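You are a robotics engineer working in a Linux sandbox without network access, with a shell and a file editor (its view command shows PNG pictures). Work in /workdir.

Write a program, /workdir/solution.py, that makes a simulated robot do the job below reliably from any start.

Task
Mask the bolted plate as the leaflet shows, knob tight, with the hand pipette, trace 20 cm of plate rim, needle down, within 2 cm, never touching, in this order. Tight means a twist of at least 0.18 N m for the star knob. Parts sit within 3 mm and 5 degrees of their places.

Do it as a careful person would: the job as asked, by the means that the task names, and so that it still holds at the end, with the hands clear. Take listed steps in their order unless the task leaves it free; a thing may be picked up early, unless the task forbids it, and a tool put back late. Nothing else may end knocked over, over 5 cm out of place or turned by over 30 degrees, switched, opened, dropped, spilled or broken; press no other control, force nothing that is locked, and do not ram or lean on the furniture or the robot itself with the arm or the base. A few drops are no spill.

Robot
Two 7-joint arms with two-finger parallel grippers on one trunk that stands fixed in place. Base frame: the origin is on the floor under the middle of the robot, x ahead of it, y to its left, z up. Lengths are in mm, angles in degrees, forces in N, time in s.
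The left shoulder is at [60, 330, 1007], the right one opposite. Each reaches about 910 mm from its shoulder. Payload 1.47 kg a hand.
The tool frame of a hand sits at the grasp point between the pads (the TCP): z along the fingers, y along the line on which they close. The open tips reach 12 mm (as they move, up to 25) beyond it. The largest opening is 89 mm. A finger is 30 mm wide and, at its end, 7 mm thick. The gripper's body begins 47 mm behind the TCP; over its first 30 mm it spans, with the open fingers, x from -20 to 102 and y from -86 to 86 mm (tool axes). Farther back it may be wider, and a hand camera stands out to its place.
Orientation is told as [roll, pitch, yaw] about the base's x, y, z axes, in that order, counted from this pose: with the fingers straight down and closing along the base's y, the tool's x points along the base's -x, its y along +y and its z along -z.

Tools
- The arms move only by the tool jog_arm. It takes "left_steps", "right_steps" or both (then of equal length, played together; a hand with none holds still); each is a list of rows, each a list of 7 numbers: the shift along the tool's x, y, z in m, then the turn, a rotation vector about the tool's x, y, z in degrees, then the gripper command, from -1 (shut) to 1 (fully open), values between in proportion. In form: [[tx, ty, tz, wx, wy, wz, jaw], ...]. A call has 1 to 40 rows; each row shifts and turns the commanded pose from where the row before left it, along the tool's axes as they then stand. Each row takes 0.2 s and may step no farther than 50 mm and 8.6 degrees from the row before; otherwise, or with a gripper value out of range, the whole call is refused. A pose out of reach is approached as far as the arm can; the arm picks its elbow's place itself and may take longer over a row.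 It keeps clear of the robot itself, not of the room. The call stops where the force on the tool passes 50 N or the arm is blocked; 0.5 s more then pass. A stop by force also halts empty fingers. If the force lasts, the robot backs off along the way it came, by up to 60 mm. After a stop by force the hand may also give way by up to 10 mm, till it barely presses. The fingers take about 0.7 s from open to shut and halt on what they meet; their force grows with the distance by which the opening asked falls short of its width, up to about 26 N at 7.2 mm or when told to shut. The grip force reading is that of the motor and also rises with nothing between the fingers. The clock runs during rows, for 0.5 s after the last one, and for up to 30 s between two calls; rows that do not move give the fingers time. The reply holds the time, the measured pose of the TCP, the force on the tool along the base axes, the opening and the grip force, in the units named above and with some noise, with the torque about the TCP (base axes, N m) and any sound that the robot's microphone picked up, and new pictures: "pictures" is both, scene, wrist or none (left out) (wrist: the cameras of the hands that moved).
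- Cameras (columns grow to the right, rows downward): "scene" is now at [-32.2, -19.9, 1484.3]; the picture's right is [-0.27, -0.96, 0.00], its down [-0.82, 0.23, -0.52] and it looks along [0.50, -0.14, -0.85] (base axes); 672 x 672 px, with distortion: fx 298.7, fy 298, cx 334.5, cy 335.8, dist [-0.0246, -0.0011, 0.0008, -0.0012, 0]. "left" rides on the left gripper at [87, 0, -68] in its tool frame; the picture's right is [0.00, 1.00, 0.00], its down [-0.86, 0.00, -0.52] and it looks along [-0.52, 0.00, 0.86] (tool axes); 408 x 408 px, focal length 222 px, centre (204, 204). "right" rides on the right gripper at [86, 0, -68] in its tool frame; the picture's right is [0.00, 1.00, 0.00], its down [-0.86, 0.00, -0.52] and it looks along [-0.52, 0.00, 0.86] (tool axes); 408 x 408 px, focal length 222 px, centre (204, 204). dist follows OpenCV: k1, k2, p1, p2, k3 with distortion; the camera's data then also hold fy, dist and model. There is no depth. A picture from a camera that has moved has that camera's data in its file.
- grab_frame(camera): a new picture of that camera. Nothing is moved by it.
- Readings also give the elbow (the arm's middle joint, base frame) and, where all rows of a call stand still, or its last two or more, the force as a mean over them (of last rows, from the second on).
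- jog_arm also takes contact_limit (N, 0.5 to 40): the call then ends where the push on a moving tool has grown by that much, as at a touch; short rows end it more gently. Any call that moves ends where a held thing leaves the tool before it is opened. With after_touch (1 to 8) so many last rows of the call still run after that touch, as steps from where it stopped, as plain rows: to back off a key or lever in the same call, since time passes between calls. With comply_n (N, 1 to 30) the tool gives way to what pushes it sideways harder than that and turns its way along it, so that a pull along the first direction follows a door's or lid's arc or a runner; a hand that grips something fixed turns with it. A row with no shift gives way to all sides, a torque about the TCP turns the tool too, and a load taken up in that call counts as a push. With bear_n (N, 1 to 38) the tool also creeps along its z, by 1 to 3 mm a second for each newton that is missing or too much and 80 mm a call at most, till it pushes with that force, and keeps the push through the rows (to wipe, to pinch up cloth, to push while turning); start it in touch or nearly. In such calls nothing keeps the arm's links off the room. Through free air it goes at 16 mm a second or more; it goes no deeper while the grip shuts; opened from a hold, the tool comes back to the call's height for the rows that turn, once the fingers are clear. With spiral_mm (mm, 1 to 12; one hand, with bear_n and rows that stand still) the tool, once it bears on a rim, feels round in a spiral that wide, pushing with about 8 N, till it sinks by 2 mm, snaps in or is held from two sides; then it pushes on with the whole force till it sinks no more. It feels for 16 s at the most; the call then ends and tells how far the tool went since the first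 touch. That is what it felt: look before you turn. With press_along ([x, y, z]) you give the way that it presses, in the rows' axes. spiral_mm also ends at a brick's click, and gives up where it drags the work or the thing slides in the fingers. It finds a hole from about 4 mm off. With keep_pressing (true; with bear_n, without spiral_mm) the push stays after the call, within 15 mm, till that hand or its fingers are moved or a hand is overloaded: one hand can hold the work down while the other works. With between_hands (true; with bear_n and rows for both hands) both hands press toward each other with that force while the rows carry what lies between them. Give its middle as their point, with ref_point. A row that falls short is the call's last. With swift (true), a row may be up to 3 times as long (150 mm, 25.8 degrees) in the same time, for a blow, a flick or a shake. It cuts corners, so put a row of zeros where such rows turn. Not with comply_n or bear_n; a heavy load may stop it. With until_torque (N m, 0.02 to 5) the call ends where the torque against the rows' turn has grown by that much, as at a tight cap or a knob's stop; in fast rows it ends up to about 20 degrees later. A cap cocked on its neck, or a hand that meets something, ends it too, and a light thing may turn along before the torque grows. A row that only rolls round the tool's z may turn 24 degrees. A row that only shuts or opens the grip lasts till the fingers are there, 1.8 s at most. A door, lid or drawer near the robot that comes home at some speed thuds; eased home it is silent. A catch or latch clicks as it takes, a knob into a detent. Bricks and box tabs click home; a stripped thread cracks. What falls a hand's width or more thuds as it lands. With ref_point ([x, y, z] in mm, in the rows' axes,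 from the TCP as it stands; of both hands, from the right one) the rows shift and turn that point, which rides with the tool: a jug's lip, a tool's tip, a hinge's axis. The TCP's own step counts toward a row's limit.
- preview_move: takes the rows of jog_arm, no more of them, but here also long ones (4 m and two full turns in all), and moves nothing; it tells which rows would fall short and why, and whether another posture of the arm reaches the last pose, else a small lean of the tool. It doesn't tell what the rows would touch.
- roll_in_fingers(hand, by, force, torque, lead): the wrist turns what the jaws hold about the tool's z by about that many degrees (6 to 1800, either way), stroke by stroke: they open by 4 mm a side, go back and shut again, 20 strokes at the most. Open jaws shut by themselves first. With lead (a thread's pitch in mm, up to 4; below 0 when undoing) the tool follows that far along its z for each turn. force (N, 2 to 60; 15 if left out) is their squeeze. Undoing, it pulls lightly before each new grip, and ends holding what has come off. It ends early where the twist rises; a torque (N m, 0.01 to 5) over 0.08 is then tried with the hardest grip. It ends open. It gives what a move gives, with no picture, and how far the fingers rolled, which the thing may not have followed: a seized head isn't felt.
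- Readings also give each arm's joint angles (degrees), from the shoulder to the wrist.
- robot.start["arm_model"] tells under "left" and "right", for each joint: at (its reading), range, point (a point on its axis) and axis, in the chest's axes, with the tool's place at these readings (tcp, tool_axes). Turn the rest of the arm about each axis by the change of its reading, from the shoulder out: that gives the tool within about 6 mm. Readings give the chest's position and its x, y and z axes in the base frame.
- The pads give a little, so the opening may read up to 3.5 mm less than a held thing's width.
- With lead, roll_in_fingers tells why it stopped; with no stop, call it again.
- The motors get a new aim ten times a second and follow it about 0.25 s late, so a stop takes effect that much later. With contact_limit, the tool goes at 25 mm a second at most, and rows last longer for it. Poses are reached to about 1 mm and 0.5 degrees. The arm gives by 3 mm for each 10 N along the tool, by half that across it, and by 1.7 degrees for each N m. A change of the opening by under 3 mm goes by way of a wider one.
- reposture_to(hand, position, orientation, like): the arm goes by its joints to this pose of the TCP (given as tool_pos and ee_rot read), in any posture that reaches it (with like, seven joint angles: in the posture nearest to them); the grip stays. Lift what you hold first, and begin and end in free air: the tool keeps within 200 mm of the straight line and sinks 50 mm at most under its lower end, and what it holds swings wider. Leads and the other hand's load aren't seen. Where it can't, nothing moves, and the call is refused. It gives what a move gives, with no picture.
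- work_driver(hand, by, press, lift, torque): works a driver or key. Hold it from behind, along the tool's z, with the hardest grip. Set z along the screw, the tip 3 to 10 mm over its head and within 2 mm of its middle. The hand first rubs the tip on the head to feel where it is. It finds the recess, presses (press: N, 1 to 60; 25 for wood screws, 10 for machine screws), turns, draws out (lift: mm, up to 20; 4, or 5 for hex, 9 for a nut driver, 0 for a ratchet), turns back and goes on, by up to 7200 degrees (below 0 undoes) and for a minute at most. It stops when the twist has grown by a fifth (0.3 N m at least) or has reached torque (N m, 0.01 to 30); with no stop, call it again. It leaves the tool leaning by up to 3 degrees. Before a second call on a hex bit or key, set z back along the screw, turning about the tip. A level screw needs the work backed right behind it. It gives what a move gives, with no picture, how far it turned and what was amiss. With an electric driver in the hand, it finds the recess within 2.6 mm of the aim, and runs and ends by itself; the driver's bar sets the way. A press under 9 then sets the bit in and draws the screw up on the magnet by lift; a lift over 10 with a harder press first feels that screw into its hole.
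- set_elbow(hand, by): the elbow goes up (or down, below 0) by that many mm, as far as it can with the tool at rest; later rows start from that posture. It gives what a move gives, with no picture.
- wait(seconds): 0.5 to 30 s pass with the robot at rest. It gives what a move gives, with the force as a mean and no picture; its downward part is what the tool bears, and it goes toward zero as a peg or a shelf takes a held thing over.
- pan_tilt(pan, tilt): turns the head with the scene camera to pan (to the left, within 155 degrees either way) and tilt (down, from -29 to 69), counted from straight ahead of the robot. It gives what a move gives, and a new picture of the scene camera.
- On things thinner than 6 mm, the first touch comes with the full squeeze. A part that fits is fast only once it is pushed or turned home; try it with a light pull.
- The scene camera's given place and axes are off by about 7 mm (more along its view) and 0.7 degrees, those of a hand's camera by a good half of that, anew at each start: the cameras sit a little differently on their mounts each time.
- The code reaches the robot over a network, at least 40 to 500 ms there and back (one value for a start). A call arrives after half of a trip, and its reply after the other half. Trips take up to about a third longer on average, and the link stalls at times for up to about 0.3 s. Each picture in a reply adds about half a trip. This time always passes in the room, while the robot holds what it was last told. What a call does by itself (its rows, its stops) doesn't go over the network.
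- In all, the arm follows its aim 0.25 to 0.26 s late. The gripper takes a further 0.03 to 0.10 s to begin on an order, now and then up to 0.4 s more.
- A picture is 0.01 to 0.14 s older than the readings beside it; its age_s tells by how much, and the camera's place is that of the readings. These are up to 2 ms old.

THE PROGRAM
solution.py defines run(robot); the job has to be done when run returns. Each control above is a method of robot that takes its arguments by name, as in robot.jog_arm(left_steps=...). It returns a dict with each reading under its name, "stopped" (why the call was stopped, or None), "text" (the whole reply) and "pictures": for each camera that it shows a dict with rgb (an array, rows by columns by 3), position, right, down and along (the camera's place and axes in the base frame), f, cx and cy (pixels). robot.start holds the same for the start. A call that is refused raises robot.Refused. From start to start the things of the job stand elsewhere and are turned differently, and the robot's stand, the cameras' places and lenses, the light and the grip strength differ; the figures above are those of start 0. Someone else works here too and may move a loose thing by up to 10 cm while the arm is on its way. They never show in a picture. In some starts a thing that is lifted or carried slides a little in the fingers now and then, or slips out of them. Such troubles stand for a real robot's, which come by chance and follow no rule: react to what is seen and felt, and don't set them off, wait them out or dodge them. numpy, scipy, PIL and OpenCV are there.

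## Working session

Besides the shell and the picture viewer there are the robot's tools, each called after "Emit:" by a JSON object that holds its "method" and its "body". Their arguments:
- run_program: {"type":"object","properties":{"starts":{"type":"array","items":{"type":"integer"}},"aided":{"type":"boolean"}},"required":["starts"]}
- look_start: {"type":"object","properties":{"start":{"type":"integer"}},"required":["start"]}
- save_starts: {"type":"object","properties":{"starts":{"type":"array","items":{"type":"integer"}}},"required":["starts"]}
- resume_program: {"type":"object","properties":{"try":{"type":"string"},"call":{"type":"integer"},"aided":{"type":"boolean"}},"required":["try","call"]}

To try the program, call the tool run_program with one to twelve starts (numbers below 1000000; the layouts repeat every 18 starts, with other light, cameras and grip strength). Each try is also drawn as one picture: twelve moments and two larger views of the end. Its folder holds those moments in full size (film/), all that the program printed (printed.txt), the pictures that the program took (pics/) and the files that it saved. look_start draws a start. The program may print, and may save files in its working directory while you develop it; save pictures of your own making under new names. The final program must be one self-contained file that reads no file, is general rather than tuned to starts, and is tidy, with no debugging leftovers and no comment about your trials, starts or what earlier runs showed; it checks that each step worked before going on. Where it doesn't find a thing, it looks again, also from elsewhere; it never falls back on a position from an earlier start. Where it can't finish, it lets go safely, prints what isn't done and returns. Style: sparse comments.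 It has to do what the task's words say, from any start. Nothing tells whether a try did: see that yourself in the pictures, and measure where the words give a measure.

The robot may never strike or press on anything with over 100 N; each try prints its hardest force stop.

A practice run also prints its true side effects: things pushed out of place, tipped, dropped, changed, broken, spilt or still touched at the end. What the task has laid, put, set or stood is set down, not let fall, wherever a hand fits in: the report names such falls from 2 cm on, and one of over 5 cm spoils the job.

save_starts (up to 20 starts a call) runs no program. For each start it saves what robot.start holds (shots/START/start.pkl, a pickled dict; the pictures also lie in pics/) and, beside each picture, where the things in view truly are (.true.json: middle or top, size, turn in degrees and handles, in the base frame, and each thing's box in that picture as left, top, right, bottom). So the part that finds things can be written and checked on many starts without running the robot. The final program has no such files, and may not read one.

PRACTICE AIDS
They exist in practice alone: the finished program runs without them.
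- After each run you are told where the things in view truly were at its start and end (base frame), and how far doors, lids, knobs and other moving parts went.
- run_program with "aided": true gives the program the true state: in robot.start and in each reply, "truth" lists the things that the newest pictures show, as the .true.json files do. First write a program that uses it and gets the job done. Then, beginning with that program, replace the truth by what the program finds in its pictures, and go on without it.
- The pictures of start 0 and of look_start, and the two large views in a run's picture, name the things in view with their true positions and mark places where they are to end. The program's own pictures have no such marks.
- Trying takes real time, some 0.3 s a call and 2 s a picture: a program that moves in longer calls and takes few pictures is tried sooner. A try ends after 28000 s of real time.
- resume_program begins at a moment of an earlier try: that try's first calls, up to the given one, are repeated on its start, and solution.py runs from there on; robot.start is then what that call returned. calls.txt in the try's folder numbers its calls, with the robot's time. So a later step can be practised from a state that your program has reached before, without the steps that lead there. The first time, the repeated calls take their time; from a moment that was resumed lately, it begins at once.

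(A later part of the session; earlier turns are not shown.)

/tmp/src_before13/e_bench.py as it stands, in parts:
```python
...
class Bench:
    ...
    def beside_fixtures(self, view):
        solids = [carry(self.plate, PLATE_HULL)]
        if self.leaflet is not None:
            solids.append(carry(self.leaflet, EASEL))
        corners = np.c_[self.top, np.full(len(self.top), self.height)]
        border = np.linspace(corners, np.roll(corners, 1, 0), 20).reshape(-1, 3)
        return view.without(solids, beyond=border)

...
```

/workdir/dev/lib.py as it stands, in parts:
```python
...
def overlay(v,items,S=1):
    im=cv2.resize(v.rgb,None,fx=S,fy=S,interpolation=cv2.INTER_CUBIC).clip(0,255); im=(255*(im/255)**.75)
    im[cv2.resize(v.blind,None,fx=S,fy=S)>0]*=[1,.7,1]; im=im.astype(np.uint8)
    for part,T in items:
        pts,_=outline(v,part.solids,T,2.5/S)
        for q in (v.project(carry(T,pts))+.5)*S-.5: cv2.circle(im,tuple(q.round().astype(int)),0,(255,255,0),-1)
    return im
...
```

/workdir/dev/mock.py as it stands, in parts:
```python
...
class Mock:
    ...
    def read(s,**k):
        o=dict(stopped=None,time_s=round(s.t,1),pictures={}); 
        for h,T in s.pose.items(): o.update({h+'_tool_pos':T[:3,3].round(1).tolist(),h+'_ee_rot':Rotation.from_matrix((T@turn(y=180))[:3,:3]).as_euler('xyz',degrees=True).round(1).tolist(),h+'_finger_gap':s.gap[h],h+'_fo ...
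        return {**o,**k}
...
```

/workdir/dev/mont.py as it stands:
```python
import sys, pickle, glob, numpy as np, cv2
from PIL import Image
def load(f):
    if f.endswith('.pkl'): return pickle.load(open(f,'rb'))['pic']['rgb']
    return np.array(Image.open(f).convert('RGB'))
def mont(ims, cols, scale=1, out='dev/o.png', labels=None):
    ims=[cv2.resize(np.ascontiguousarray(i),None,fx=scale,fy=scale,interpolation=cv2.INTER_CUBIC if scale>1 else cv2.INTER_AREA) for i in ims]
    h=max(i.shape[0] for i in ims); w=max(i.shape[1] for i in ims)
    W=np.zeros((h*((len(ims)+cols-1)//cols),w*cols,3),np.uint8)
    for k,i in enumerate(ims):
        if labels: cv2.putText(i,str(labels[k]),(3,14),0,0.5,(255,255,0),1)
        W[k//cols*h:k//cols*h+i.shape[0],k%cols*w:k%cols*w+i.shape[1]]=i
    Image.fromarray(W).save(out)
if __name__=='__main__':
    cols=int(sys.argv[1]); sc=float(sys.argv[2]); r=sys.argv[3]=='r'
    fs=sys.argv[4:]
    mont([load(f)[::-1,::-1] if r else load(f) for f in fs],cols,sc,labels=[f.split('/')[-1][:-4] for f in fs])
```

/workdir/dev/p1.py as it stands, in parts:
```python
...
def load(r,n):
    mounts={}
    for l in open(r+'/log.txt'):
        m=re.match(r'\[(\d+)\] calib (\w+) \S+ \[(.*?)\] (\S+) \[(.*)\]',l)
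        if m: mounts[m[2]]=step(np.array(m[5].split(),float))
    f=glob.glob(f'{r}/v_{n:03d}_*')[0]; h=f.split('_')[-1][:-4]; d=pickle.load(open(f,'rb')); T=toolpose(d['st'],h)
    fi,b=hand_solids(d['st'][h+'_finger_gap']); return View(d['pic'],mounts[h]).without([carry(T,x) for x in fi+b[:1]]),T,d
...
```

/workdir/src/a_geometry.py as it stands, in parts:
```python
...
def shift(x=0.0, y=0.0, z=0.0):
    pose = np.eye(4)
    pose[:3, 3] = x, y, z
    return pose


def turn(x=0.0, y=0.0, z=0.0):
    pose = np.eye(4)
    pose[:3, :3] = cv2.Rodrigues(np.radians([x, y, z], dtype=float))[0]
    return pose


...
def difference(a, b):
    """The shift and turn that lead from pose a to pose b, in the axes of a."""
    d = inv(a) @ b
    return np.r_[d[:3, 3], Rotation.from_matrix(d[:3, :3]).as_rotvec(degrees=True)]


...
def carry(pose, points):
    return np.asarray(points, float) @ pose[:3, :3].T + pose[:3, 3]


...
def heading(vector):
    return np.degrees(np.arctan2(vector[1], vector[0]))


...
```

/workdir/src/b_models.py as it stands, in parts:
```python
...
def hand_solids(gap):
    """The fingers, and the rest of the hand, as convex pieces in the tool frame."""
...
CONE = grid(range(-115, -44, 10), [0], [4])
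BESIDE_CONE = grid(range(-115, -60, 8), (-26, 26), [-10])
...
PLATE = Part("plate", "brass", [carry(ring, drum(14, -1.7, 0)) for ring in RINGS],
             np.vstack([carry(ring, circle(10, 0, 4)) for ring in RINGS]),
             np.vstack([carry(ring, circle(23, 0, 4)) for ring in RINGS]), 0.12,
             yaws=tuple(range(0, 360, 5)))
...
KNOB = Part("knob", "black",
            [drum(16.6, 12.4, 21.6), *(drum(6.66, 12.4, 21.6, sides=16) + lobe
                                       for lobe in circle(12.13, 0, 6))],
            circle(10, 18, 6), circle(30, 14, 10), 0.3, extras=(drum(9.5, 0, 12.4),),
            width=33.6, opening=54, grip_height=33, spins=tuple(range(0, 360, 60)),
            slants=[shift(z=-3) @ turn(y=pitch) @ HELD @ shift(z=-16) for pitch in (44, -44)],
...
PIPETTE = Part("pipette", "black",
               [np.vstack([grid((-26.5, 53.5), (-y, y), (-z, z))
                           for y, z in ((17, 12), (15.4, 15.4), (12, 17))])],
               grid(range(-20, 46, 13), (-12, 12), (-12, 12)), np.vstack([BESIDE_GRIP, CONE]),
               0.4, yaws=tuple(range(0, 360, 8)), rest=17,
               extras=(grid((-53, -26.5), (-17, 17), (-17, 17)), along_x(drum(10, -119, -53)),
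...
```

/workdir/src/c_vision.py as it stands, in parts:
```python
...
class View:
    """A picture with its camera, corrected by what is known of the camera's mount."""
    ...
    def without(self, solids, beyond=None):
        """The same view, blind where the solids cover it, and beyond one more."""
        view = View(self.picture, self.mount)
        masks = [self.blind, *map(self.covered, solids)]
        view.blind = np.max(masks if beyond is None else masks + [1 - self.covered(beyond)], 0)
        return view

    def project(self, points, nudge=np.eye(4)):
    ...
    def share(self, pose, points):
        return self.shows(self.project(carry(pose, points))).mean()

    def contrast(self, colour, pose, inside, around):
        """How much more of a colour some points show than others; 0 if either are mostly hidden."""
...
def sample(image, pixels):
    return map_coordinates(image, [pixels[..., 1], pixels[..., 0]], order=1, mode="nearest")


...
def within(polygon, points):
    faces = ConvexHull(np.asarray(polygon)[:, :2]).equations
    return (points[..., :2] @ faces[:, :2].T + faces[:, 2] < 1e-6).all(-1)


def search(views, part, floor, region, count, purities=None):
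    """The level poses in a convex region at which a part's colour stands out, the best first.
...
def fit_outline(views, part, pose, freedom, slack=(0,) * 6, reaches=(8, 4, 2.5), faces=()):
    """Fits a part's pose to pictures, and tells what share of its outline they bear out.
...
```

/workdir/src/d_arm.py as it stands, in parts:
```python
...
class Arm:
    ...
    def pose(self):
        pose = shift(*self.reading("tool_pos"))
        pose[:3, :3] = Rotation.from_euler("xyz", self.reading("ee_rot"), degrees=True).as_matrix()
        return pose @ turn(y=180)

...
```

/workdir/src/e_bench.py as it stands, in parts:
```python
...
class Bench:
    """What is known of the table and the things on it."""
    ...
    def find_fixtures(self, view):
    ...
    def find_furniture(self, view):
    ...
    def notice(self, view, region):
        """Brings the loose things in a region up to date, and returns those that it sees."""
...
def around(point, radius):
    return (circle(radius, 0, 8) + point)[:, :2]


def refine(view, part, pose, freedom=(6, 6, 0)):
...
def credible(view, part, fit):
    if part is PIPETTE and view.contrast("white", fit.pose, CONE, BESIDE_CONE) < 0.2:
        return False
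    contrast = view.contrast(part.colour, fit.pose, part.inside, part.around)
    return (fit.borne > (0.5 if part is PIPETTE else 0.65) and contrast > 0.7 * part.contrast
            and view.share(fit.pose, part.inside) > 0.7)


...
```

View /workdir/runs/030_start514/film.png

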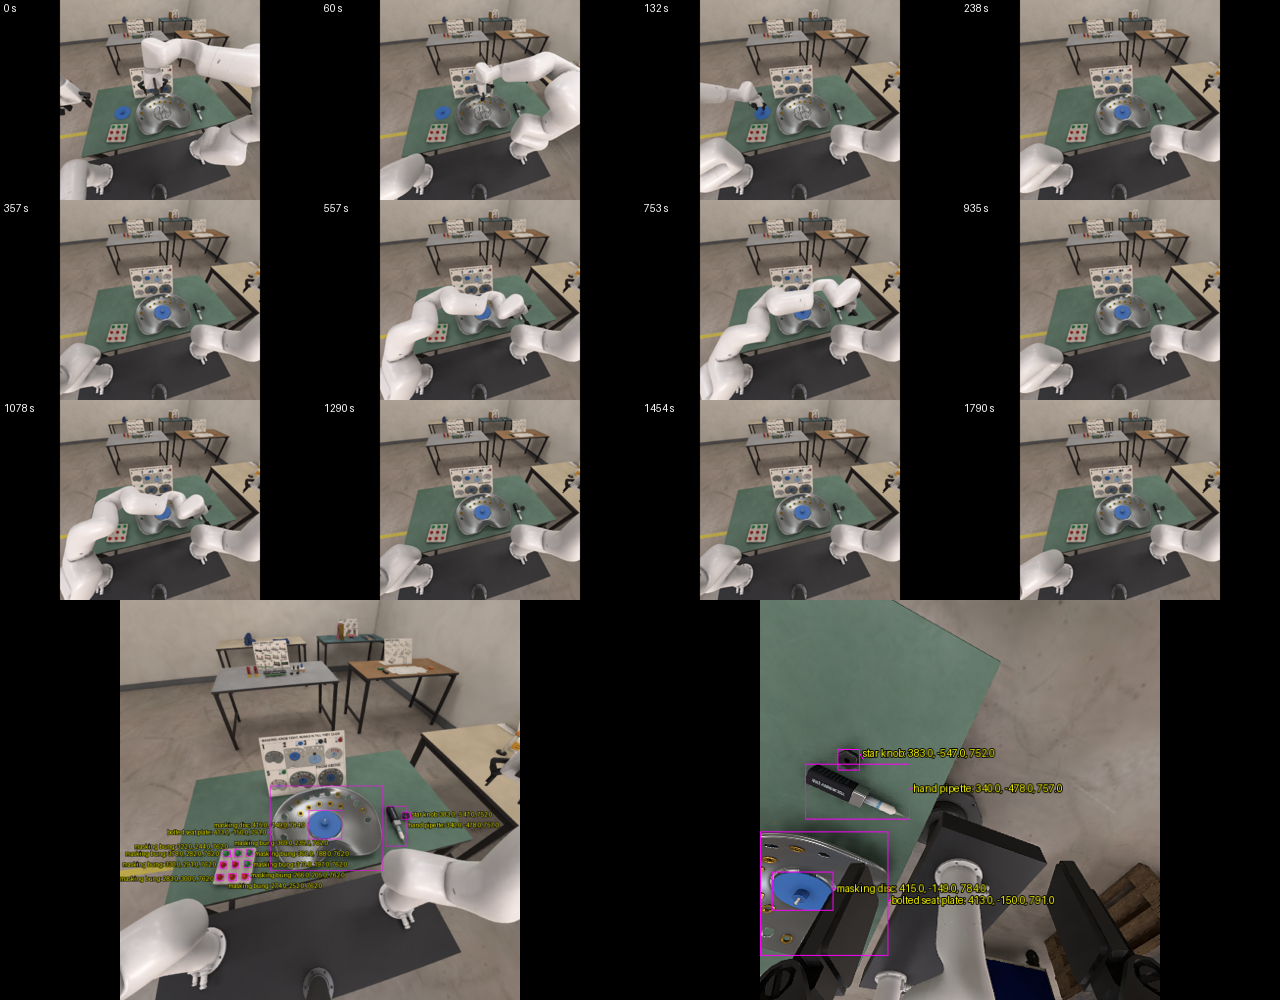

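View /workdir/runs/030_start510/film.png

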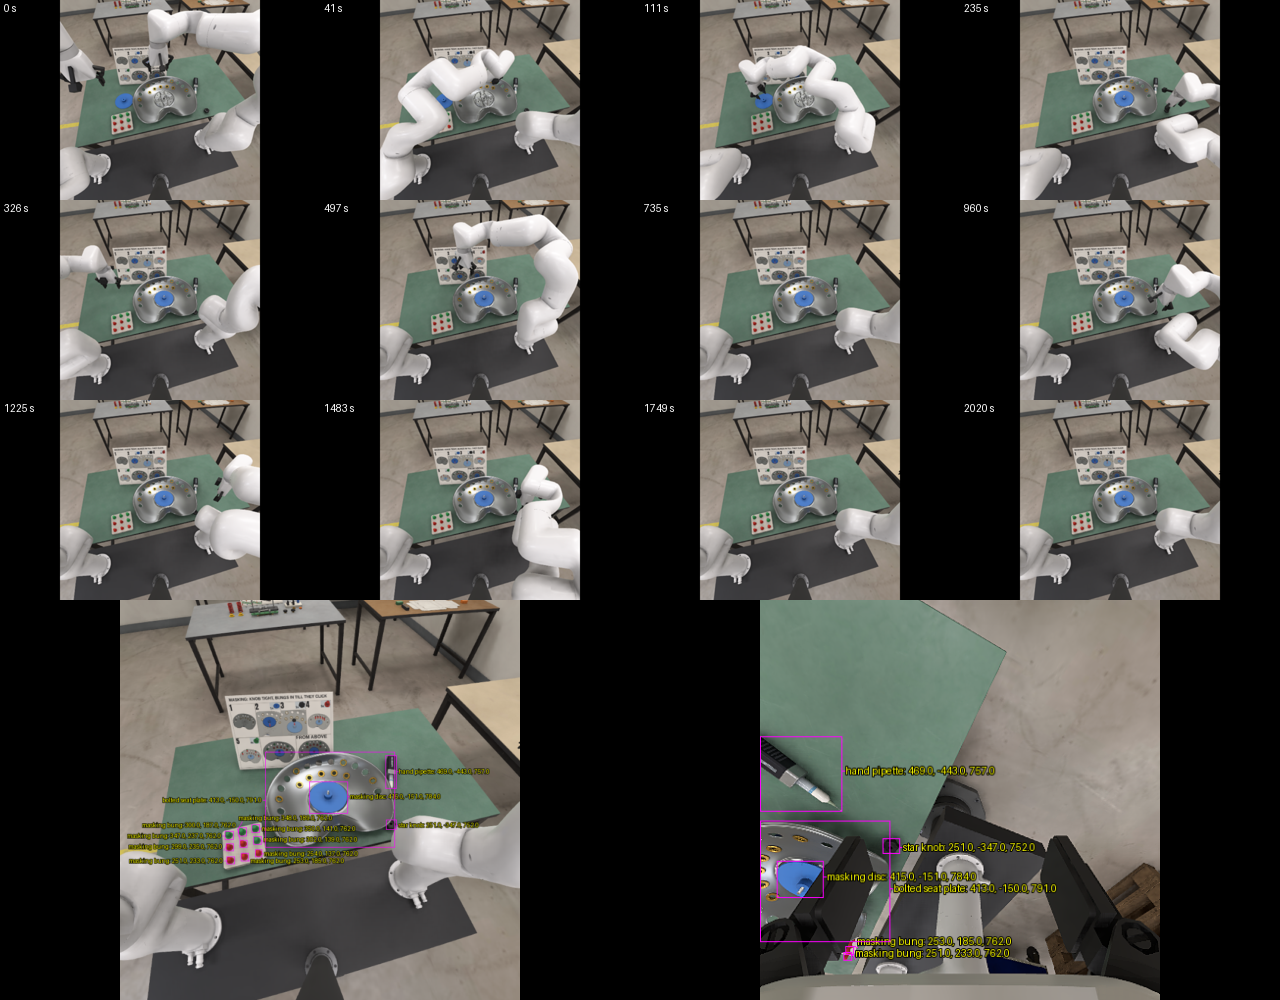

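```bash
cd /workdir && python3 dev/mont.py 5 0.8 n runs/030_start514/pics/0{11,15,17,20,22}_left.png runs/030_start514/pics/0{30,34,36,41,44}_right.png && cp dev/o.png dev/o1.png; ls runs/030_start510/pics | grep png | tr '\n' ' '; cat dev/sub.py; ls dev
```

```text
000_left.png 000_right.png 000_scene.png 006_scene.png 011_left.png 015_left.png 017_left.png 020_left.png 022_left.png 028_right.png 031_right.png 034_right.png 037_right.png 043_right.png 047_right.png 051_right.png 058_right.png 061_right.png 063_right.png 066_right.png 068_right.png 070_right.png 075_right.png 081_right.png 091_right.png 094_right.png 097_right.png 100_right.png 104_right.png 108_right.png 110_scene.png 114_right.png 119_left.png 124_right.png 129_left.png 134_right.png 136_right.png 140_right.png 142_right.png 144_right.png 146_right.png 149_scene.png 153_right.png 156_right.png 159_right.png 163_right.png 165_right.png 167_right.png 169_right.png 172_right.png 174_right.png 177_right.png 179_right.png 181_right.png 184_right.png 186_right.png 188_right.png 191_right.png 193_right.png 195_right.png 201_right.png 204_right.png 206_right.png 209_scene.png 212_right.png 215_right.png 217_right.png 219_right.png 222_right.png 224_right.png 226_right.png 230_right.png 232_right.png 234_right.png 237_right.png 239_right.png 241_right.png 244_right.png 247_right.png 249_right.png 251_right.png 253_right.png 260_right.png 262_right.png 264_right.png 267_scene.png 270_right.png 273_right.png 276_right.png 280_right.png 282_right.png 284_right.png 286_right.png 288_right.png 290_right.png 293_right.png 295_right.png 297_right.png 299_right.png 301_right.png 303_right.png 306_right.png 308_right.png 310_right.png 316_right.png 318_right.png 320_right.png 323_scene.png 326_right.png 328_right.png 330_right.png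 333_right.png 335_right.png 337_right.png 339_right.png 342_right.png 345_right.png 348_right.png 350_right.png 352_right.png 354_right.png 357_right.png 359_right.png 362_right.png 364_right.png 366_right.png 372_right.png 374_right.png 376_right.png 378_scene.png 381_right.png 384_right.png 387_right.png 390_right.png 392_right.png 395_right.png 397_right.png 399_right.png 401_right.png 403_right.png 405_right.png 407_right.png 410_right.png 412_right.png 414_right.png 416_right.png 418_right.png 420_right.png def sub(f,a,b):
    f='/workdir/src/'+f if '/' not in f else f
    s=open(f).read(); assert s.count(a)==1,(f,a[:60],s.count(a)); open(f,'w').write(s.replace(a,b))
def cut(f,a,z,b):
    """replace from a up to (not including) z"""
    f='/workdir/src/'+f if '/' not in f else f
    s=open(f).read(); assert s.count(a)==1,(f,a[:60],s.count(a)); i=s.index(a); j=s.index(z,i+1) if z else len(s); open(f,'w').write(s[:i]+b+s[j:])
ba0.py
ba1.pkl
ba1.py
ba2.pkl
ba2.py
base.py
build.sh
c2.py
c3.py
c4.py
c5.py
c6.py
cands.py
crop.py
e1.py
e2.py
e3.py
e4.py
e5.py
e6.py
e7.py
final_026.py
h1.py
h2.py
h3.py
h4.py
h5.py
h6.py
h7.py
hand.py
held.py
k1.py
k2.py
k3.py
k4.py
k5.py
k6.py
k7.py
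kin.py
lib.py
m0.png
m1.png
m1.py
m2.png
m2.py
m3.py
m4.py
mock.py
mont.py
o.png
o1.png
o2.png
p1.py
p2.py
ph.py
r1.py
rect0.py
replay.py
rim.pkl
rim.py
s1.py
sh.sh
shape.py
show.sh
src_before_endwise
stud.py
sub.py
sum.py
t1.py
t2.py
tr.py
v1.py
v2.py
wrap.py
x1.py
x2.py
x3.py
x4.py
x5.py
x6.py
x7.py
```

View /workdir/dev/o1.png

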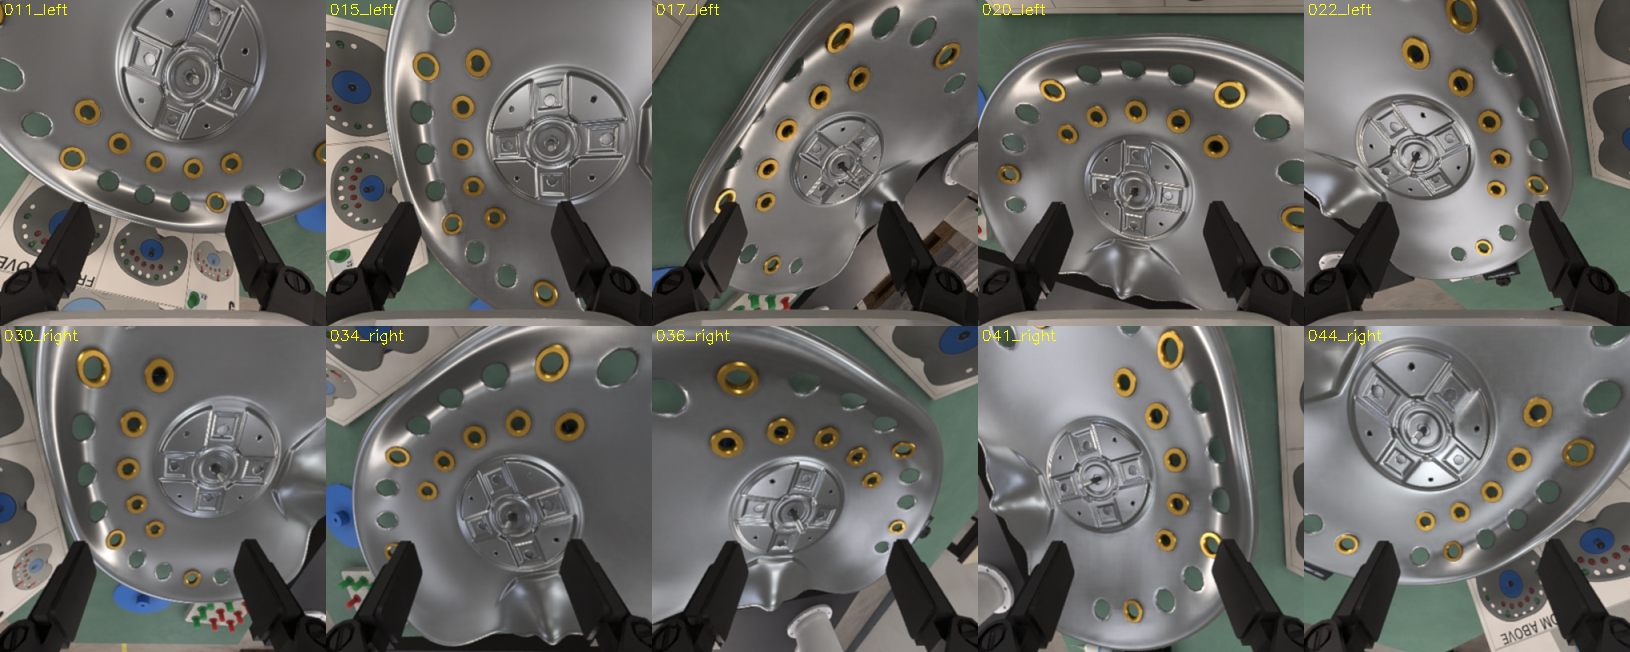

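```bash
cd /workdir && cat dev/v1.py | head -60; cat dev/replay.py | head -60; cat dev/lib.py | head -40; cat runs/030_start514/pics/030_right.json
```

```text
import os; os.environ['OMP_NUM_THREADS']=os.environ['OPENBLAS_NUM_THREADS']='1'
exec(open('/workdir/dev/lib.py').read()); cv2.setNumThreads(1)
def pic(f):
    d=json.load(open(f[:-3]+'json')); d['rgb']=cv2.imread(f)[...,::-1].copy(); return d
CAM=shift(86.5,0,-68); CAM[:3,:3]=np.transpose([[0,1,0],[-.8559,0,-.5171],[-.5171,0,.8559]])
def view(f,mount,gap):
    p=pic(f); tool=View(p).pose@inv(CAM); fi,b=hand_solids(gap)
    return View(p,mount).without([carry(tool,s) for s in fi+b[:1]]),tool
def one(r):
    fs=sorted(glob.glob(r+'/pics/*.png'))[3:]; h=fs[-1].split('_')[-1]
    B=Bench(); B.find_fixtures(View(pic([f for f in fs if 'scene' in f][0])))
    vs=[view(f,np.eye(4),89)[0] for f in fs if f.endswith(h)][:5]
    fit=fit_outline(vs,PLATE,search(vs[:1],PLATE,740,around(B.plate[:3,3],70),1)[0],(10,10,3,0,0,4),(4,4,4,.5,.5,.5),reaches=(12,8,5,3,2))
    e=carry(fit.pose,rim(np.arange(0,360,.1),1.3)); s=np.r_[0,np.cumsum(norm(np.diff(e,axis=0),axis=1))]
    grip=PIPETTE.hold.grip; D=[];S=[];T=[];Bo=[];last=None
    for f in fs[-16:]:
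        if 'scene' in f: continue
        v,tool=view(f,fit.mount,34)
        if (tool@grip)[2,0]<.9: continue
        g=fit_held(v,PIPETTE,tool@grip); tip=carry(g.pose,NEEDLE_TIP); k=norm(e-tip,axis=1).argmin()
        D.append(norm(tip-e[k])); S.append(s[k] if k<1800 else s[k]-s[-1]); T.append(np.degrees(np.arccos(g.pose[2,0]))); Bo.append(g.borne); last=(v,g.pose) if len(D)==5 else last
    start=S[0]; D=D[1:]
    return f"{r[-6:]} plate {fit.pose[:3,3]} stations {len(D)} needle-rim {min(D):.1f}..{max(D):.1f} mm, along rim {abs(S[-1]-start):.0f} mm, lean max {max(T):.1f}, outline {min(Bo):.2f}",overlay(last[0],[(PIPETTE,last[1])])
from multiprocessing import Pool
with Pool(2) as P: out=P.map(one,sorted(glob.glob(sys.argv[1])))
for l,_ in out: print(l)
mont([i for _,i in out],4,.75,labels=[l[:6] for l,_ in out])
"""replay.py RUN STOP_PIC : runs the run's own solution.py on its recorded replies; leaves JOB for a look"""
import sys, re, pickle, glob, os, ast
run_dir=os.path.abspath(sys.argv[1]); stop=int(sys.argv[2])
src=open(run_dir+'/solution.py').read().split('# ---- development wrapper')[0]
exec(compile(src,'sol','exec'))
np.set_printoptions(suppress=True,linewidth=170,precision=1)
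def note(*a): pass
check=held=note
class Stop(Exception): pass
class Replay:
    class Refused(Exception): pass
    def __init__(s):
        s.lines=[l.rstrip() for l in open(run_dir+'/log.txt') if re.match(r'PIC|[a-z_]+ [lr] \d',l)]
        s.start=dict(pickle.load(open(glob.glob(run_dir+'/v_000_*')[0],'rb'))['st'])
        n=int(run_dir.split('start')[-1]); d=pickle.load(open(f'/workdir/shots/{n%18}/start.pkl','rb')); s.start.update({k:v for k,v in d.items() if k.startswith(('left_','right_'))})
    def __getattr__(s,name):
        def f(**k):
            l=s.lines.pop(0)
            if name=='grab_frame':
                while not l.startswith('PIC'): print('skip',l[:60]); l=s.lines.pop(0)
                _,n,c=l.split(); s.n=int(n)
                if s.n>=stop: raise Stop
                d=pickle.load(open(f'{run_dir}/v_{s.n:03d}_{c}.pkl','rb')); return {**d['st'],'pictures':{c:d['pic']},'heard':None}
            if l.startswith('PIC'): raise Exception('diverged at '+l)
            m=re.match(r"\w+ ([lr]) \d+ .*?t (\S+) (\[.*?\]) (\[.*?\]) F (\[.*?\]) gap (\S+) q (\[.*?\]) ?(.*)",l); h={'l':'left','r':'right'}[m[1]]
            rest=m[8]; heard=' '.join(re.findall('snap|click|pop|crack|thud',rest)); st=re.search(r'(stopped|the ).*',rest)
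            return {'time_s':float(m[2]),h+'_tool_pos':eval(m[3]),h+'_ee_rot':eval(m[4]),h+'_force':eval(m[5]),h+'_finger_gap':float(m[6]),h+'_joint angles':eval(m[7]),'heard':heard,'stopped':st and st[0]}
        return f
PROXY=Replay()
_J=Job
class Job(_J):
    def __init__(s,r): global JOB; JOB=s; _J.__init__(s,r)
try: run(PROXY)
except Stop: pass
if len(sys.argv)>3: exec(sys.argv[3])
import sys, pickle, glob, json, time; sys.path.insert(0,'/workdir/dev')
for _f in sorted(glob.glob('/workdir/src/*.py')): exec(compile(open(_f).read(),_f,'exec'))
from mont import mont
np.set_printoptions(suppress=True,linewidth=170,precision=1)
def toolpose(st,h): 
    T=shift(*st[h+'_tool_pos']); T[:3,:3]=Rotation.from_euler('xyz',st[h+'_ee_rot'],degrees=True).as_matrix(); return T@turn(y=180)
def overlay(v,items,S=1):
    im=cv2.resize(v.rgb,None,fx=S,fy=S,interpolation=cv2.INTER_CUBIC).clip(0,255); im=(255*(im/255)**.75)
    im[cv2.resize(v.blind,None,fx=S,fy=S)>0]*=[1,.7,1]; im=im.astype(np.uint8)
    for part,T in items:
        pts,_=outline(v,part.solids,T,2.5/S)
        for q in (v.project(carry(T,pts))+.5)*S-.5: cv2.circle(im,tuple(q.round().astype(int)),0,(255,255,0),-1)
    return im
Bench.beside_fixtures=lambda s,v: s.on_table(v).without([carry(s.plate,PLATE_HULL)])
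from dataclasses import replace
{"position": [487.7, -237.9, 988.7], "right": [-0.9988, -0.0494, -0.0024], "down": [-0.0435, 0.8537, 0.5191], "along": [-0.0235, 0.5185, -0.8548], "f": 222.1, "cx": 204.0, "cy": 204.0, "age_s": 0.027}
```

```bash
cd /workdir && cat > dev/w0.py <<'E'
import os; os.environ['OMP_NUM_THREADS']=os.environ['OPENBLAS_NUM_THREADS']='1'
exec(open('/workdir/dev/lib.py').read()); cv2.setNumThreads(1)
def pic(f):
    d=json.load(open(f[:-3]+'json')); d['rgb']=cv2.imread(f)[...,::-1].copy(); return d
CAM=shift(86.5,0,-68); CAM[:3,:3]=np.transpose([[0,1,0],[-.8559,0,-.5171],[-.5171,0,.8559]])
def view(f,mount=np.eye(4),gap=89):
    p=pic(f); tool=View(p).pose@inv(CAM); fi,b=hand_solids(gap)
    return View(p,mount).without([carry(tool,s) for s in fi+b[:1]])
E
cat > dev/w1.py <<'E'
exec(open('/workdir/dev/w0.py').read())
r='runs/030_start514'
fs=sorted(glob.glob(r+'/pics/*.png'))[3:]
B=Bench(); print(B.find_fixtures(View(pic([f for f in fs if 'scene' in f][0]))), B.plate[:3,3], heading(B.plate[:,0]))
ims=[]
for h in ('left','right'):
    vs=[view(f) for f in fs if f.endswith(h+'.png')][:5]
    for p in search(vs[:1],PLATE,B.height,around(B.plate[:3,3],70),2):
        fit=fit_outline(vs,PLATE,p,(10,10,3,0,0,4),(4,4,4,.5,.5,.5),reaches=(12,8,5,3,2))
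        print(h,p[:3,3],heading(p[:,0]),fit.borne,fit.pose[:3,3],heading(fit.pose[:,0]),difference(np.eye(4),fit.mount))
        if fit.borne>.6: B.plate=fit.pose; break
    p=B.plate
    fit=fit_outline(vs,PLATE,p,(10,10,3,0,0,4),(4,4,4,.5,.5,.5),reaches=(12,8,5,3,2))
    print('  from known',fit.borne,fit.pose[:3,3],difference(np.eye(4),fit.mount))
    ims+=[overlay(v,[(PLATE,p)]) for v in vs]
mont(ims,5,.8)
E
python3 dev/w1.py
```

```text
True [ 421.2 -156.6  740. ] -0.6527993117042314
left [ 417.  -152.1  740. ] 0.0 0.9401910413396148 [ 413.8 -150.4  739.3] -0.272041033337143 [ 3.  -2.3 -4.5  0.1 -0.3  0.6]
  from known 0.9401912225177224 [ 413.8 -150.4  739.3] [ 3.  -2.3 -4.5  0.1 -0.3  0.6]
right [ 413.9 -141.5  739.3] 0.0 0.41371509934029366 [ 414.6 -141.9  719.7] -0.17807831985991024 [ -3.3 -10.5  23.5   0.5   0.4   0.7]
  from known 0.9526764556994759 [ 413.3 -150.4  739.5] [-1.3 -7.4  2.3  0.5  0.3  0.7]
```

```bash
cd /workdir && P=runs/030_start510/pics; python3 dev/mont.py 4 1 n $P/{108,114,124,134,140,144,153,156}_right.png && cp dev/o.png dev/o1.png; python3 dev/mont.py 4 1 n $P/{159,163,165,167,169,172,174,177,179,181,184,186}_right.png; cp dev/o.png dev/o2.png; python3 - <<'E'
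from PIL import Image
Image.open('/workdir/runs/030_start510/pics/110_scene.png').crop((280,230,620,500)).resize((1020,810),Image.BICUBIC).save('/workdir/dev/o3.png')
E
sed -n 80,180p runs/030_start510/calls.txt | tr '\n' ';'
```

```text
80 240.6 s jog_arm;81 240.7 s grab_frame;82 244.5 s jog_arm;83 246.3 s set_elbow;84 247.5 s jog_arm;85 247.6 s grab_frame;86 253.7 s jog_arm;87 254.8 s jog_arm;88 254.9 s grab_frame;89 258.9 s jog_arm;90 259.0 s grab_frame;91 277.8 s reposture_to;92 281.3 s jog_arm;93 281.4 s grab_frame;94 285.6 s jog_arm;95 287.8 s reposture_to;96 292.5 s jog_arm;97 292.6 s grab_frame;98 301.6 s set_elbow;99 306.3 s jog_arm;100 308.9 s jog_arm;101 309.0 s grab_frame;102 320.2 s jog_arm;103 321.5 s reposture_to;104 326.2 s jog_arm;105 326.3 s grab_frame;106 340.2 s set_elbow;107 344.8 s jog_arm;108 348.2 s jog_arm;109 348.3 s grab_frame;110 352.7 s jog_arm;111 352.8 s grab_frame;112 364.2 s jog_arm;113 366.4 s jog_arm;114 366.5 s grab_frame;115 371.4 s jog_arm;116 371.5 s grab_frame;117 375.8 s jog_arm;118 375.9 s grab_frame;119 381.1 s jog_arm;120 381.2 s grab_frame;121 417.4 s jog_arm;122 417.5 s grab_frame;123 449.5 s reposture_to;124 455.5 s jog_arm;125 455.6 s grab_frame;126 456.7 s set_elbow;127 460.6 s jog_arm;128 460.7 s grab_frame;129 461.9 s set_elbow;130 465.9 s jog_arm;131 465.9 s grab_frame;132 497.1 s set_elbow;133 504.1 s jog_arm;134 504.2 s grab_frame;135 508.6 s jog_arm;136 508.6 s grab_frame;137 513.1 s jog_arm;138 513.2 s grab_frame;139 521.0 s jog_arm;140 521.1 s grab_frame;141 525.5 s jog_arm;142 525.6 s grab_frame;143 529.9 s jog_arm;144 530.0 s grab_frame;145 568.0 s jog_arm;146 568.1 s grab_frame;147 572.1 s jog_arm;148 572.1 s grab_frame;149 576.1 s jog_arm;150 576.2 s grab_frame;151 611.8 s jog_arm;152 611.9 s grab_frame;153 615.9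 s jog_arm;154 616.0 s grab_frame;155 619.9 s jog_arm;156 620.0 s grab_frame;157 655.5 s jog_arm;158 655.5 s grab_frame;159 659.5 s jog_arm;160 659.5 s grab_frame;161 663.5 s jog_arm;162 663.6 s grab_frame;163 676.2 s jog_arm;164 680.1 s jog_arm;165 682.0 s jog_arm;166 686.2 s reposture_to;167 689.6 s jog_arm;168 689.7 s grab_frame;169 694.1 s jog_arm;170 694.1 s grab_frame;171 698.6 s jog_arm;172 698.7 s grab_frame;173 734.9 s jog_arm;174 735.0 s grab_frame;175 766.6 s reposture_to;176 770.2 s jog_arm;177 770.3 s grab_frame;178 774.2 s jog_arm;179 774.3 s grab_frame;180 778.3 s jog_arm;
```

View /workdir/dev/o1.png

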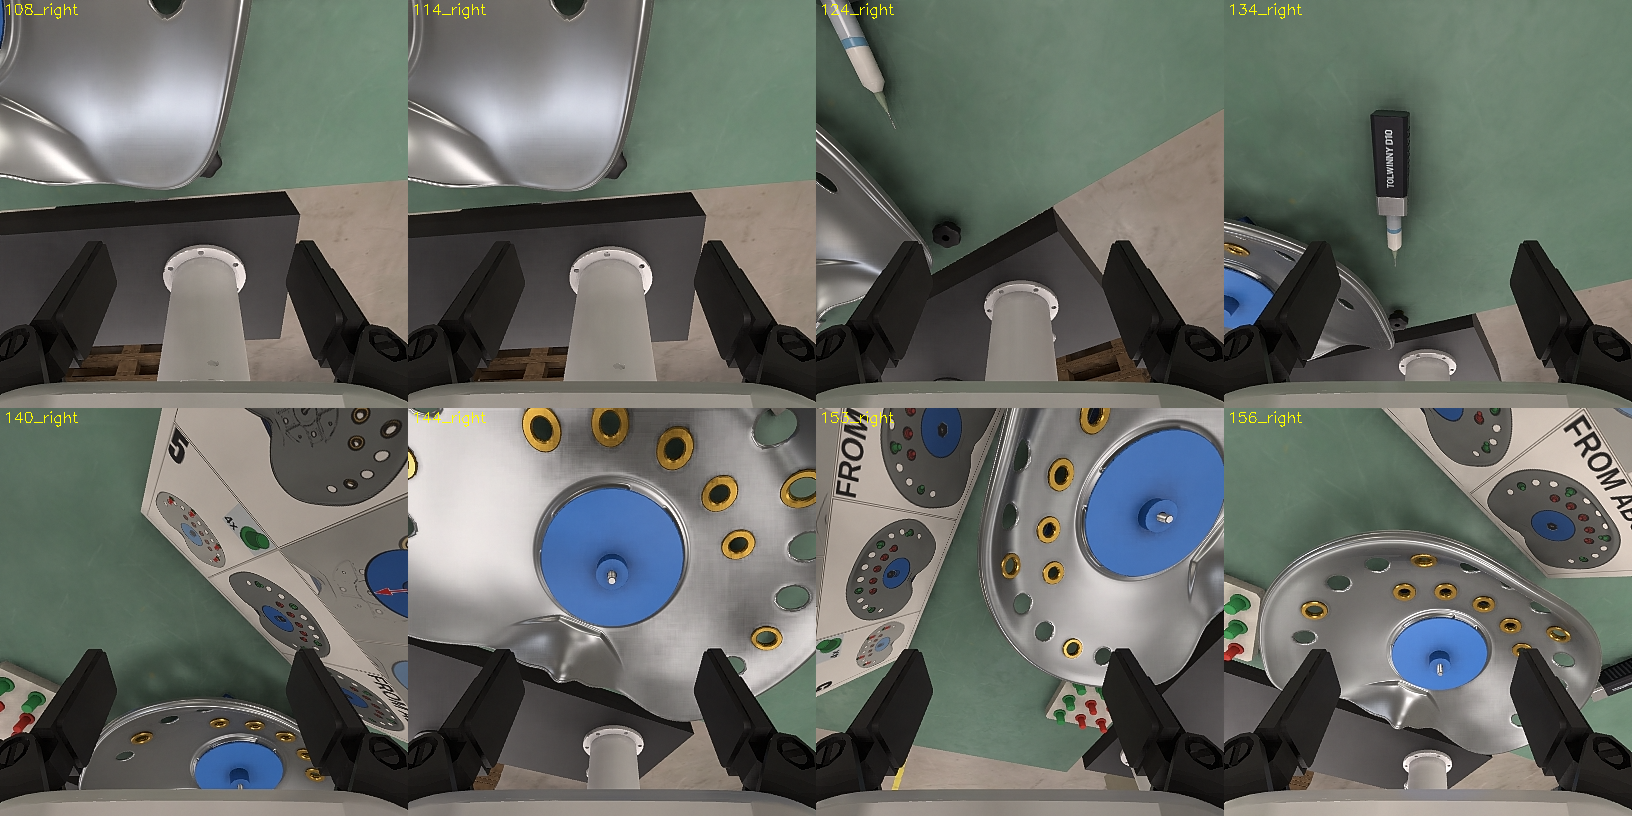

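View /workdir/dev/o3.png

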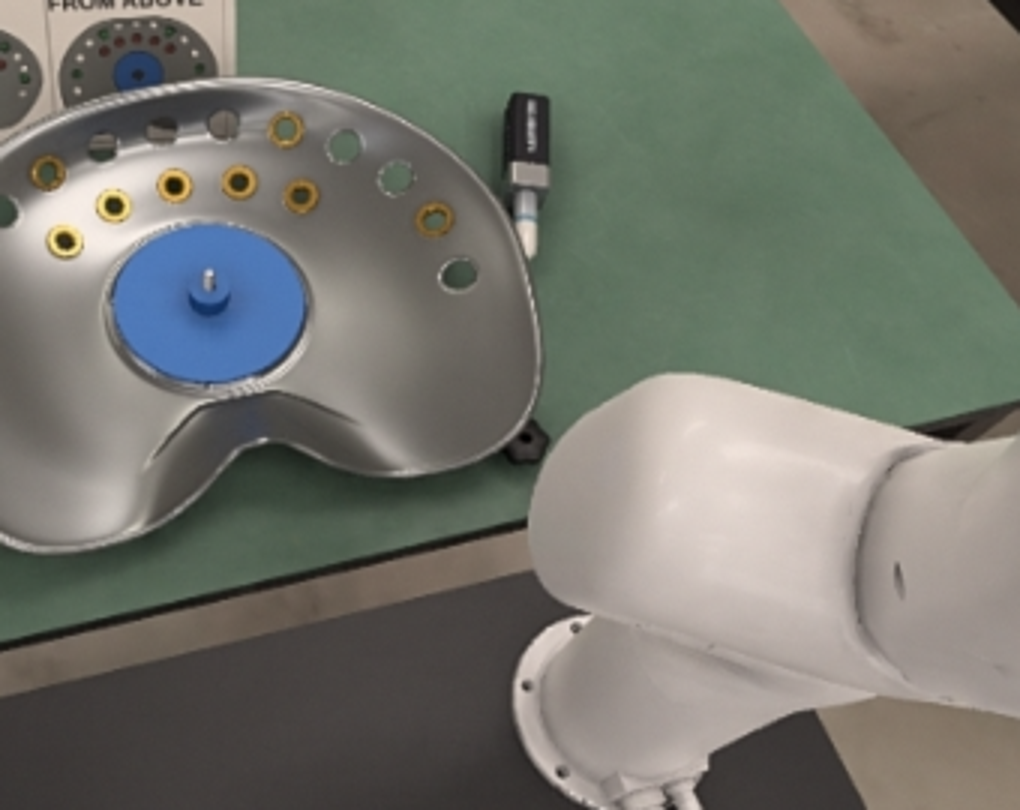

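```bash
cd /workdir && cat >> dev/w0.py <<'E'
def setup(r):
    fs=sorted(glob.glob(r+'/pics/*.png'))[3:]
    B=Bench(); sv=View(pic([f for f in fs if 'scene' in f][0])); B.find_fixtures(sv); rough=B.plate; M={}
    for h in ('left','right'):
        vs=[view(f) for f in fs if f.endswith(h+'.png')][:5]
        fit=max((fit_outline(vs,PLATE,p,(10,10,3,0,0,4),(4,4,4,.5,.5,.5),reaches=(12,8,5,3,2)) for p in [B.plate]+search(vs[:1],PLATE,B.height,around(B.plate[:3,3],70),1)),key=lambda f:f.borne)
        B.plate=fit.pose; M[h]=fit.mount
    mount = inv(sv.pose) @ B.plate @ inv(rough) @ sv.pose
    M['scene']= mount @ fit_outline([View(sv.picture, mount)], PLATE, B.plate,(0,) * 6, (8, 8, 15, 0.7, 0.7, 0.7), (3, 2)).mount
    v=View(sv.picture,M['scene']); B.find_furniture(v); B.notice(v,B.top)
    return B,M
E
cat > dev/w2.py <<'E'
exec(open('/workdir/dev/w0.py').read())
r='runs/030_start510'
B,M=setup(r); print(B.top); print({p.name:[q[:2,3] for q in v] for p,v in B.loose.items()})
K=shift(251,-347,740)@turn(z=18)
ims=[]
for n in ('108','124','134'):
    v0=view(f'{r}/pics/{n}_right.png',M['right']); v=B.beside_fixtures(v0)
    print(n,'share',v.share(K,KNOB.inside),v.share(K,KNOB.around),'contrast',v.contrast('black',K,KNOB.inside,KNOB.around))
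    for p in search([v],KNOB,B.height,around(K[:3,3],200),4):
        f=refine(v,KNOB,p); print('  ',p[:3,3],f.pose[:3,3],f.borne,credible(v,KNOB,f),within(B.top,p[:3,3]))
    ims.append(overlay(v,[(KNOB,K)]))
mont(ims,3,1.3)
E
python3 dev/w2.py
```

```text
[[ 205. -795.]
 [ 885. -795.]
 [ 885.  485.]
 [ 205.  485.]]
{'disc': [array([489.6, 158.6])], 'pipette': [], 'knob': [array([ 245.7, -435.8])], 'red bung': [array([255.9, 184.3]), array([303.5, 185.5]), array([254.3, 231.7]), array([257.6, 136.7]), array([301.8, 233. ])], 'green bung': [array([305.4, 138.1]), array([349.1, 234.5]), array([352.7, 139.6]), array([351.1, 187.1])]}
108 share 0.0 0.4 contrast 0.0
124 share 1.0 1.0 contrast 0.13424927
   [ 396.  -427.   740.5] [ 401.7 -426.4  740.5] 0.20361180499126733 False True
134 share 1.0 0.5 contrast 0.19929785
```

View /workdir/dev/o.png

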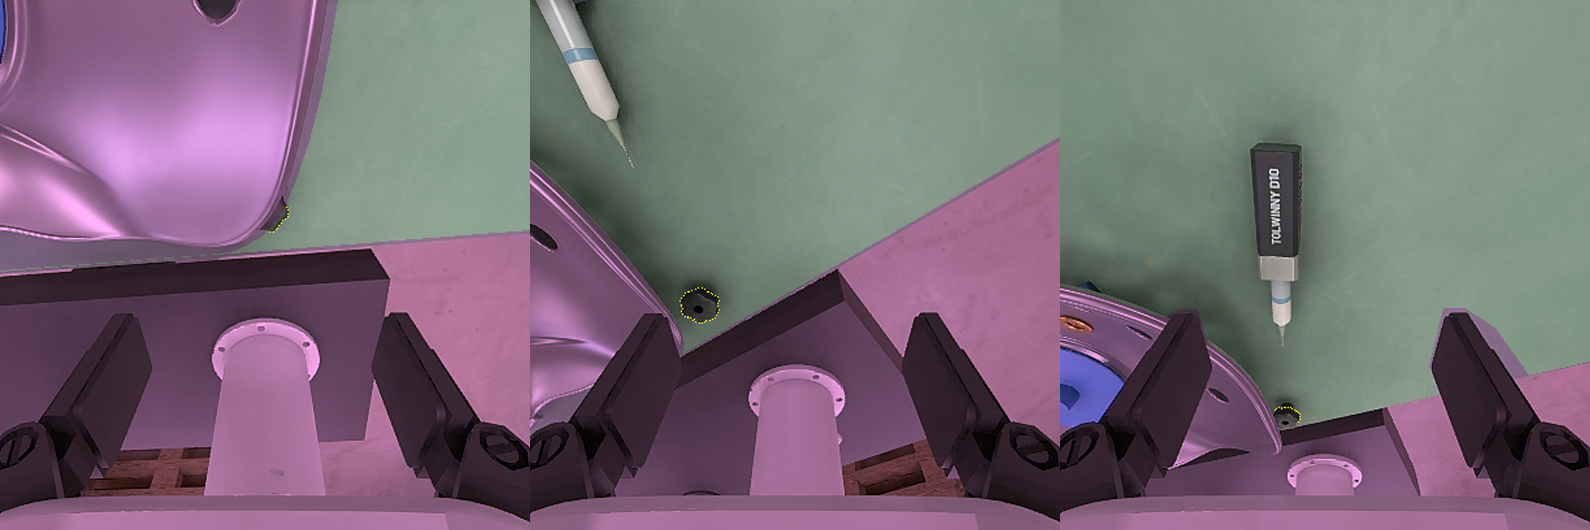

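```bash
cd /workdir && ls runs | sed 's/_start.*//' | uniq -c | tr '\n' ' '; ls shots | tr '\n' ' '; cat > dev/w3.py <<'E'
exec(open('/workdir/dev/w0.py').read())
r='runs/030_start510'
B,M=setup(r)
K=shift(251,-347,740)@turn(z=18)
v=B.beside_fixtures(view(f'{r}/pics/124_right.png',M['right']))
np.set_printoptions(precision=2)
def stats(v,T,pts):
    px=v.project(carry(T,pts)); c=np.array([sample(v.rgb[...,i],px) for i in range(3)]).T
    med=np.median(v.rgb[v.blind==0],0)
    return c.round(), (np.log(med.max()+12)-np.log(c.max(1)+12)), np.log(c+12)@[-.5,1,-.5], med, np.log(med+12)@[-.5,1,-.5]
for s in (stats(v,K,KNOB.inside),stats(v,K,KNOB.around)): print(*s,sep='\n')
v=B.beside_fixtures(View(pic(f'{r}/pics/006_scene.png'),M['scene']))
ims=[]
for p in search([v],PIPETTE,B.height+17,B.top,4):
    f=refine(v,PIPETTE,p); print('  ',p[:3,3],heading(p[:,0]),f.pose[:3,3],f.borne,v.contrast('white',f.pose,CONE,BESIDE_CONE),v.contrast('black',f.pose,PIPETTE.inside,PIPETTE.around),v.share(f.pose,PIPETTE.inside),v.share(f.pose,CONE),v.share(f.pose,BESIDE_CONE))
    ims.append((PIPETTE,f.pose))
mont([overlay(v,ims,3)[700:1500,900:1900]],1,1)
E
python3 dev/w3.py
```

```text
      1 002       1 003       1 004       1 005       1 006       1 007       1 008       9 009       3 010       6 011       8 012      12 013       3 014       3 015      12 016       2 017       5 018      12 019      12 020       6 021       6 022       6 023       3 024       6 025      12 026       3 027       6 028       6 029      12 030 0 1 10 11 12 13 14 15 16 17 2 3 4 5 6 7 8 9 [[19. 17. 17.]
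 [22. 21. 21.]
 [36. 34. 34.]
 [37. 35. 35.]
 [35. 32. 32.]
 [28. 25. 26.]]
[1.43 1.35 1.01 0.97 1.03 1.19]
[-0.02 -0.   -0.02 -0.02 -0.03 -0.05]
[ 99. 119. 103.]
0.1479661464691162
[[37. 45. 37.]
 [37. 44. 38.]
 [44. 53. 46.]
 [65. 78. 68.]
 [69. 83. 71.]
 [70. 83. 72.]
 [68. 82. 71.]
 [58. 71. 61.]
 [43. 54. 46.]
 [43. 52. 44.]]
[0.83 0.85 0.71 0.37 0.32 0.32 0.33 0.46 0.69 0.72]
[0.15 0.12 0.12 0.14 0.15 0.14 0.14 0.15 0.15 0.14]
[ 99. 119. 103.]
0.1479661464691162
   [ 556.   -486.    757.54] 152.0 [ 537.02 -473.84  757.54] 0.7794126961875097 0.0015230179 0.73131233 1.0 1.0 1.0
   [334.    90.   757.54] -32.00000000000001 [338.82  86.22 757.54] 0.32628449511731933 0.14803648 0.0 0.3333333333333333 1.0 1.0
   [ 238.   -321.    757.54] 80.0 [ 243.71 -329.7   757.54] 0.48821340239045463 -0.5031805 -0.010724649 0.5416666666666666 1.0 1.0
   [256.    72.   757.54] -104.0 [255.06  82.76 757.54] 0.31371539904156914 0.041196823 0.6590889 0.9583333333333334 1.0 1.0
```

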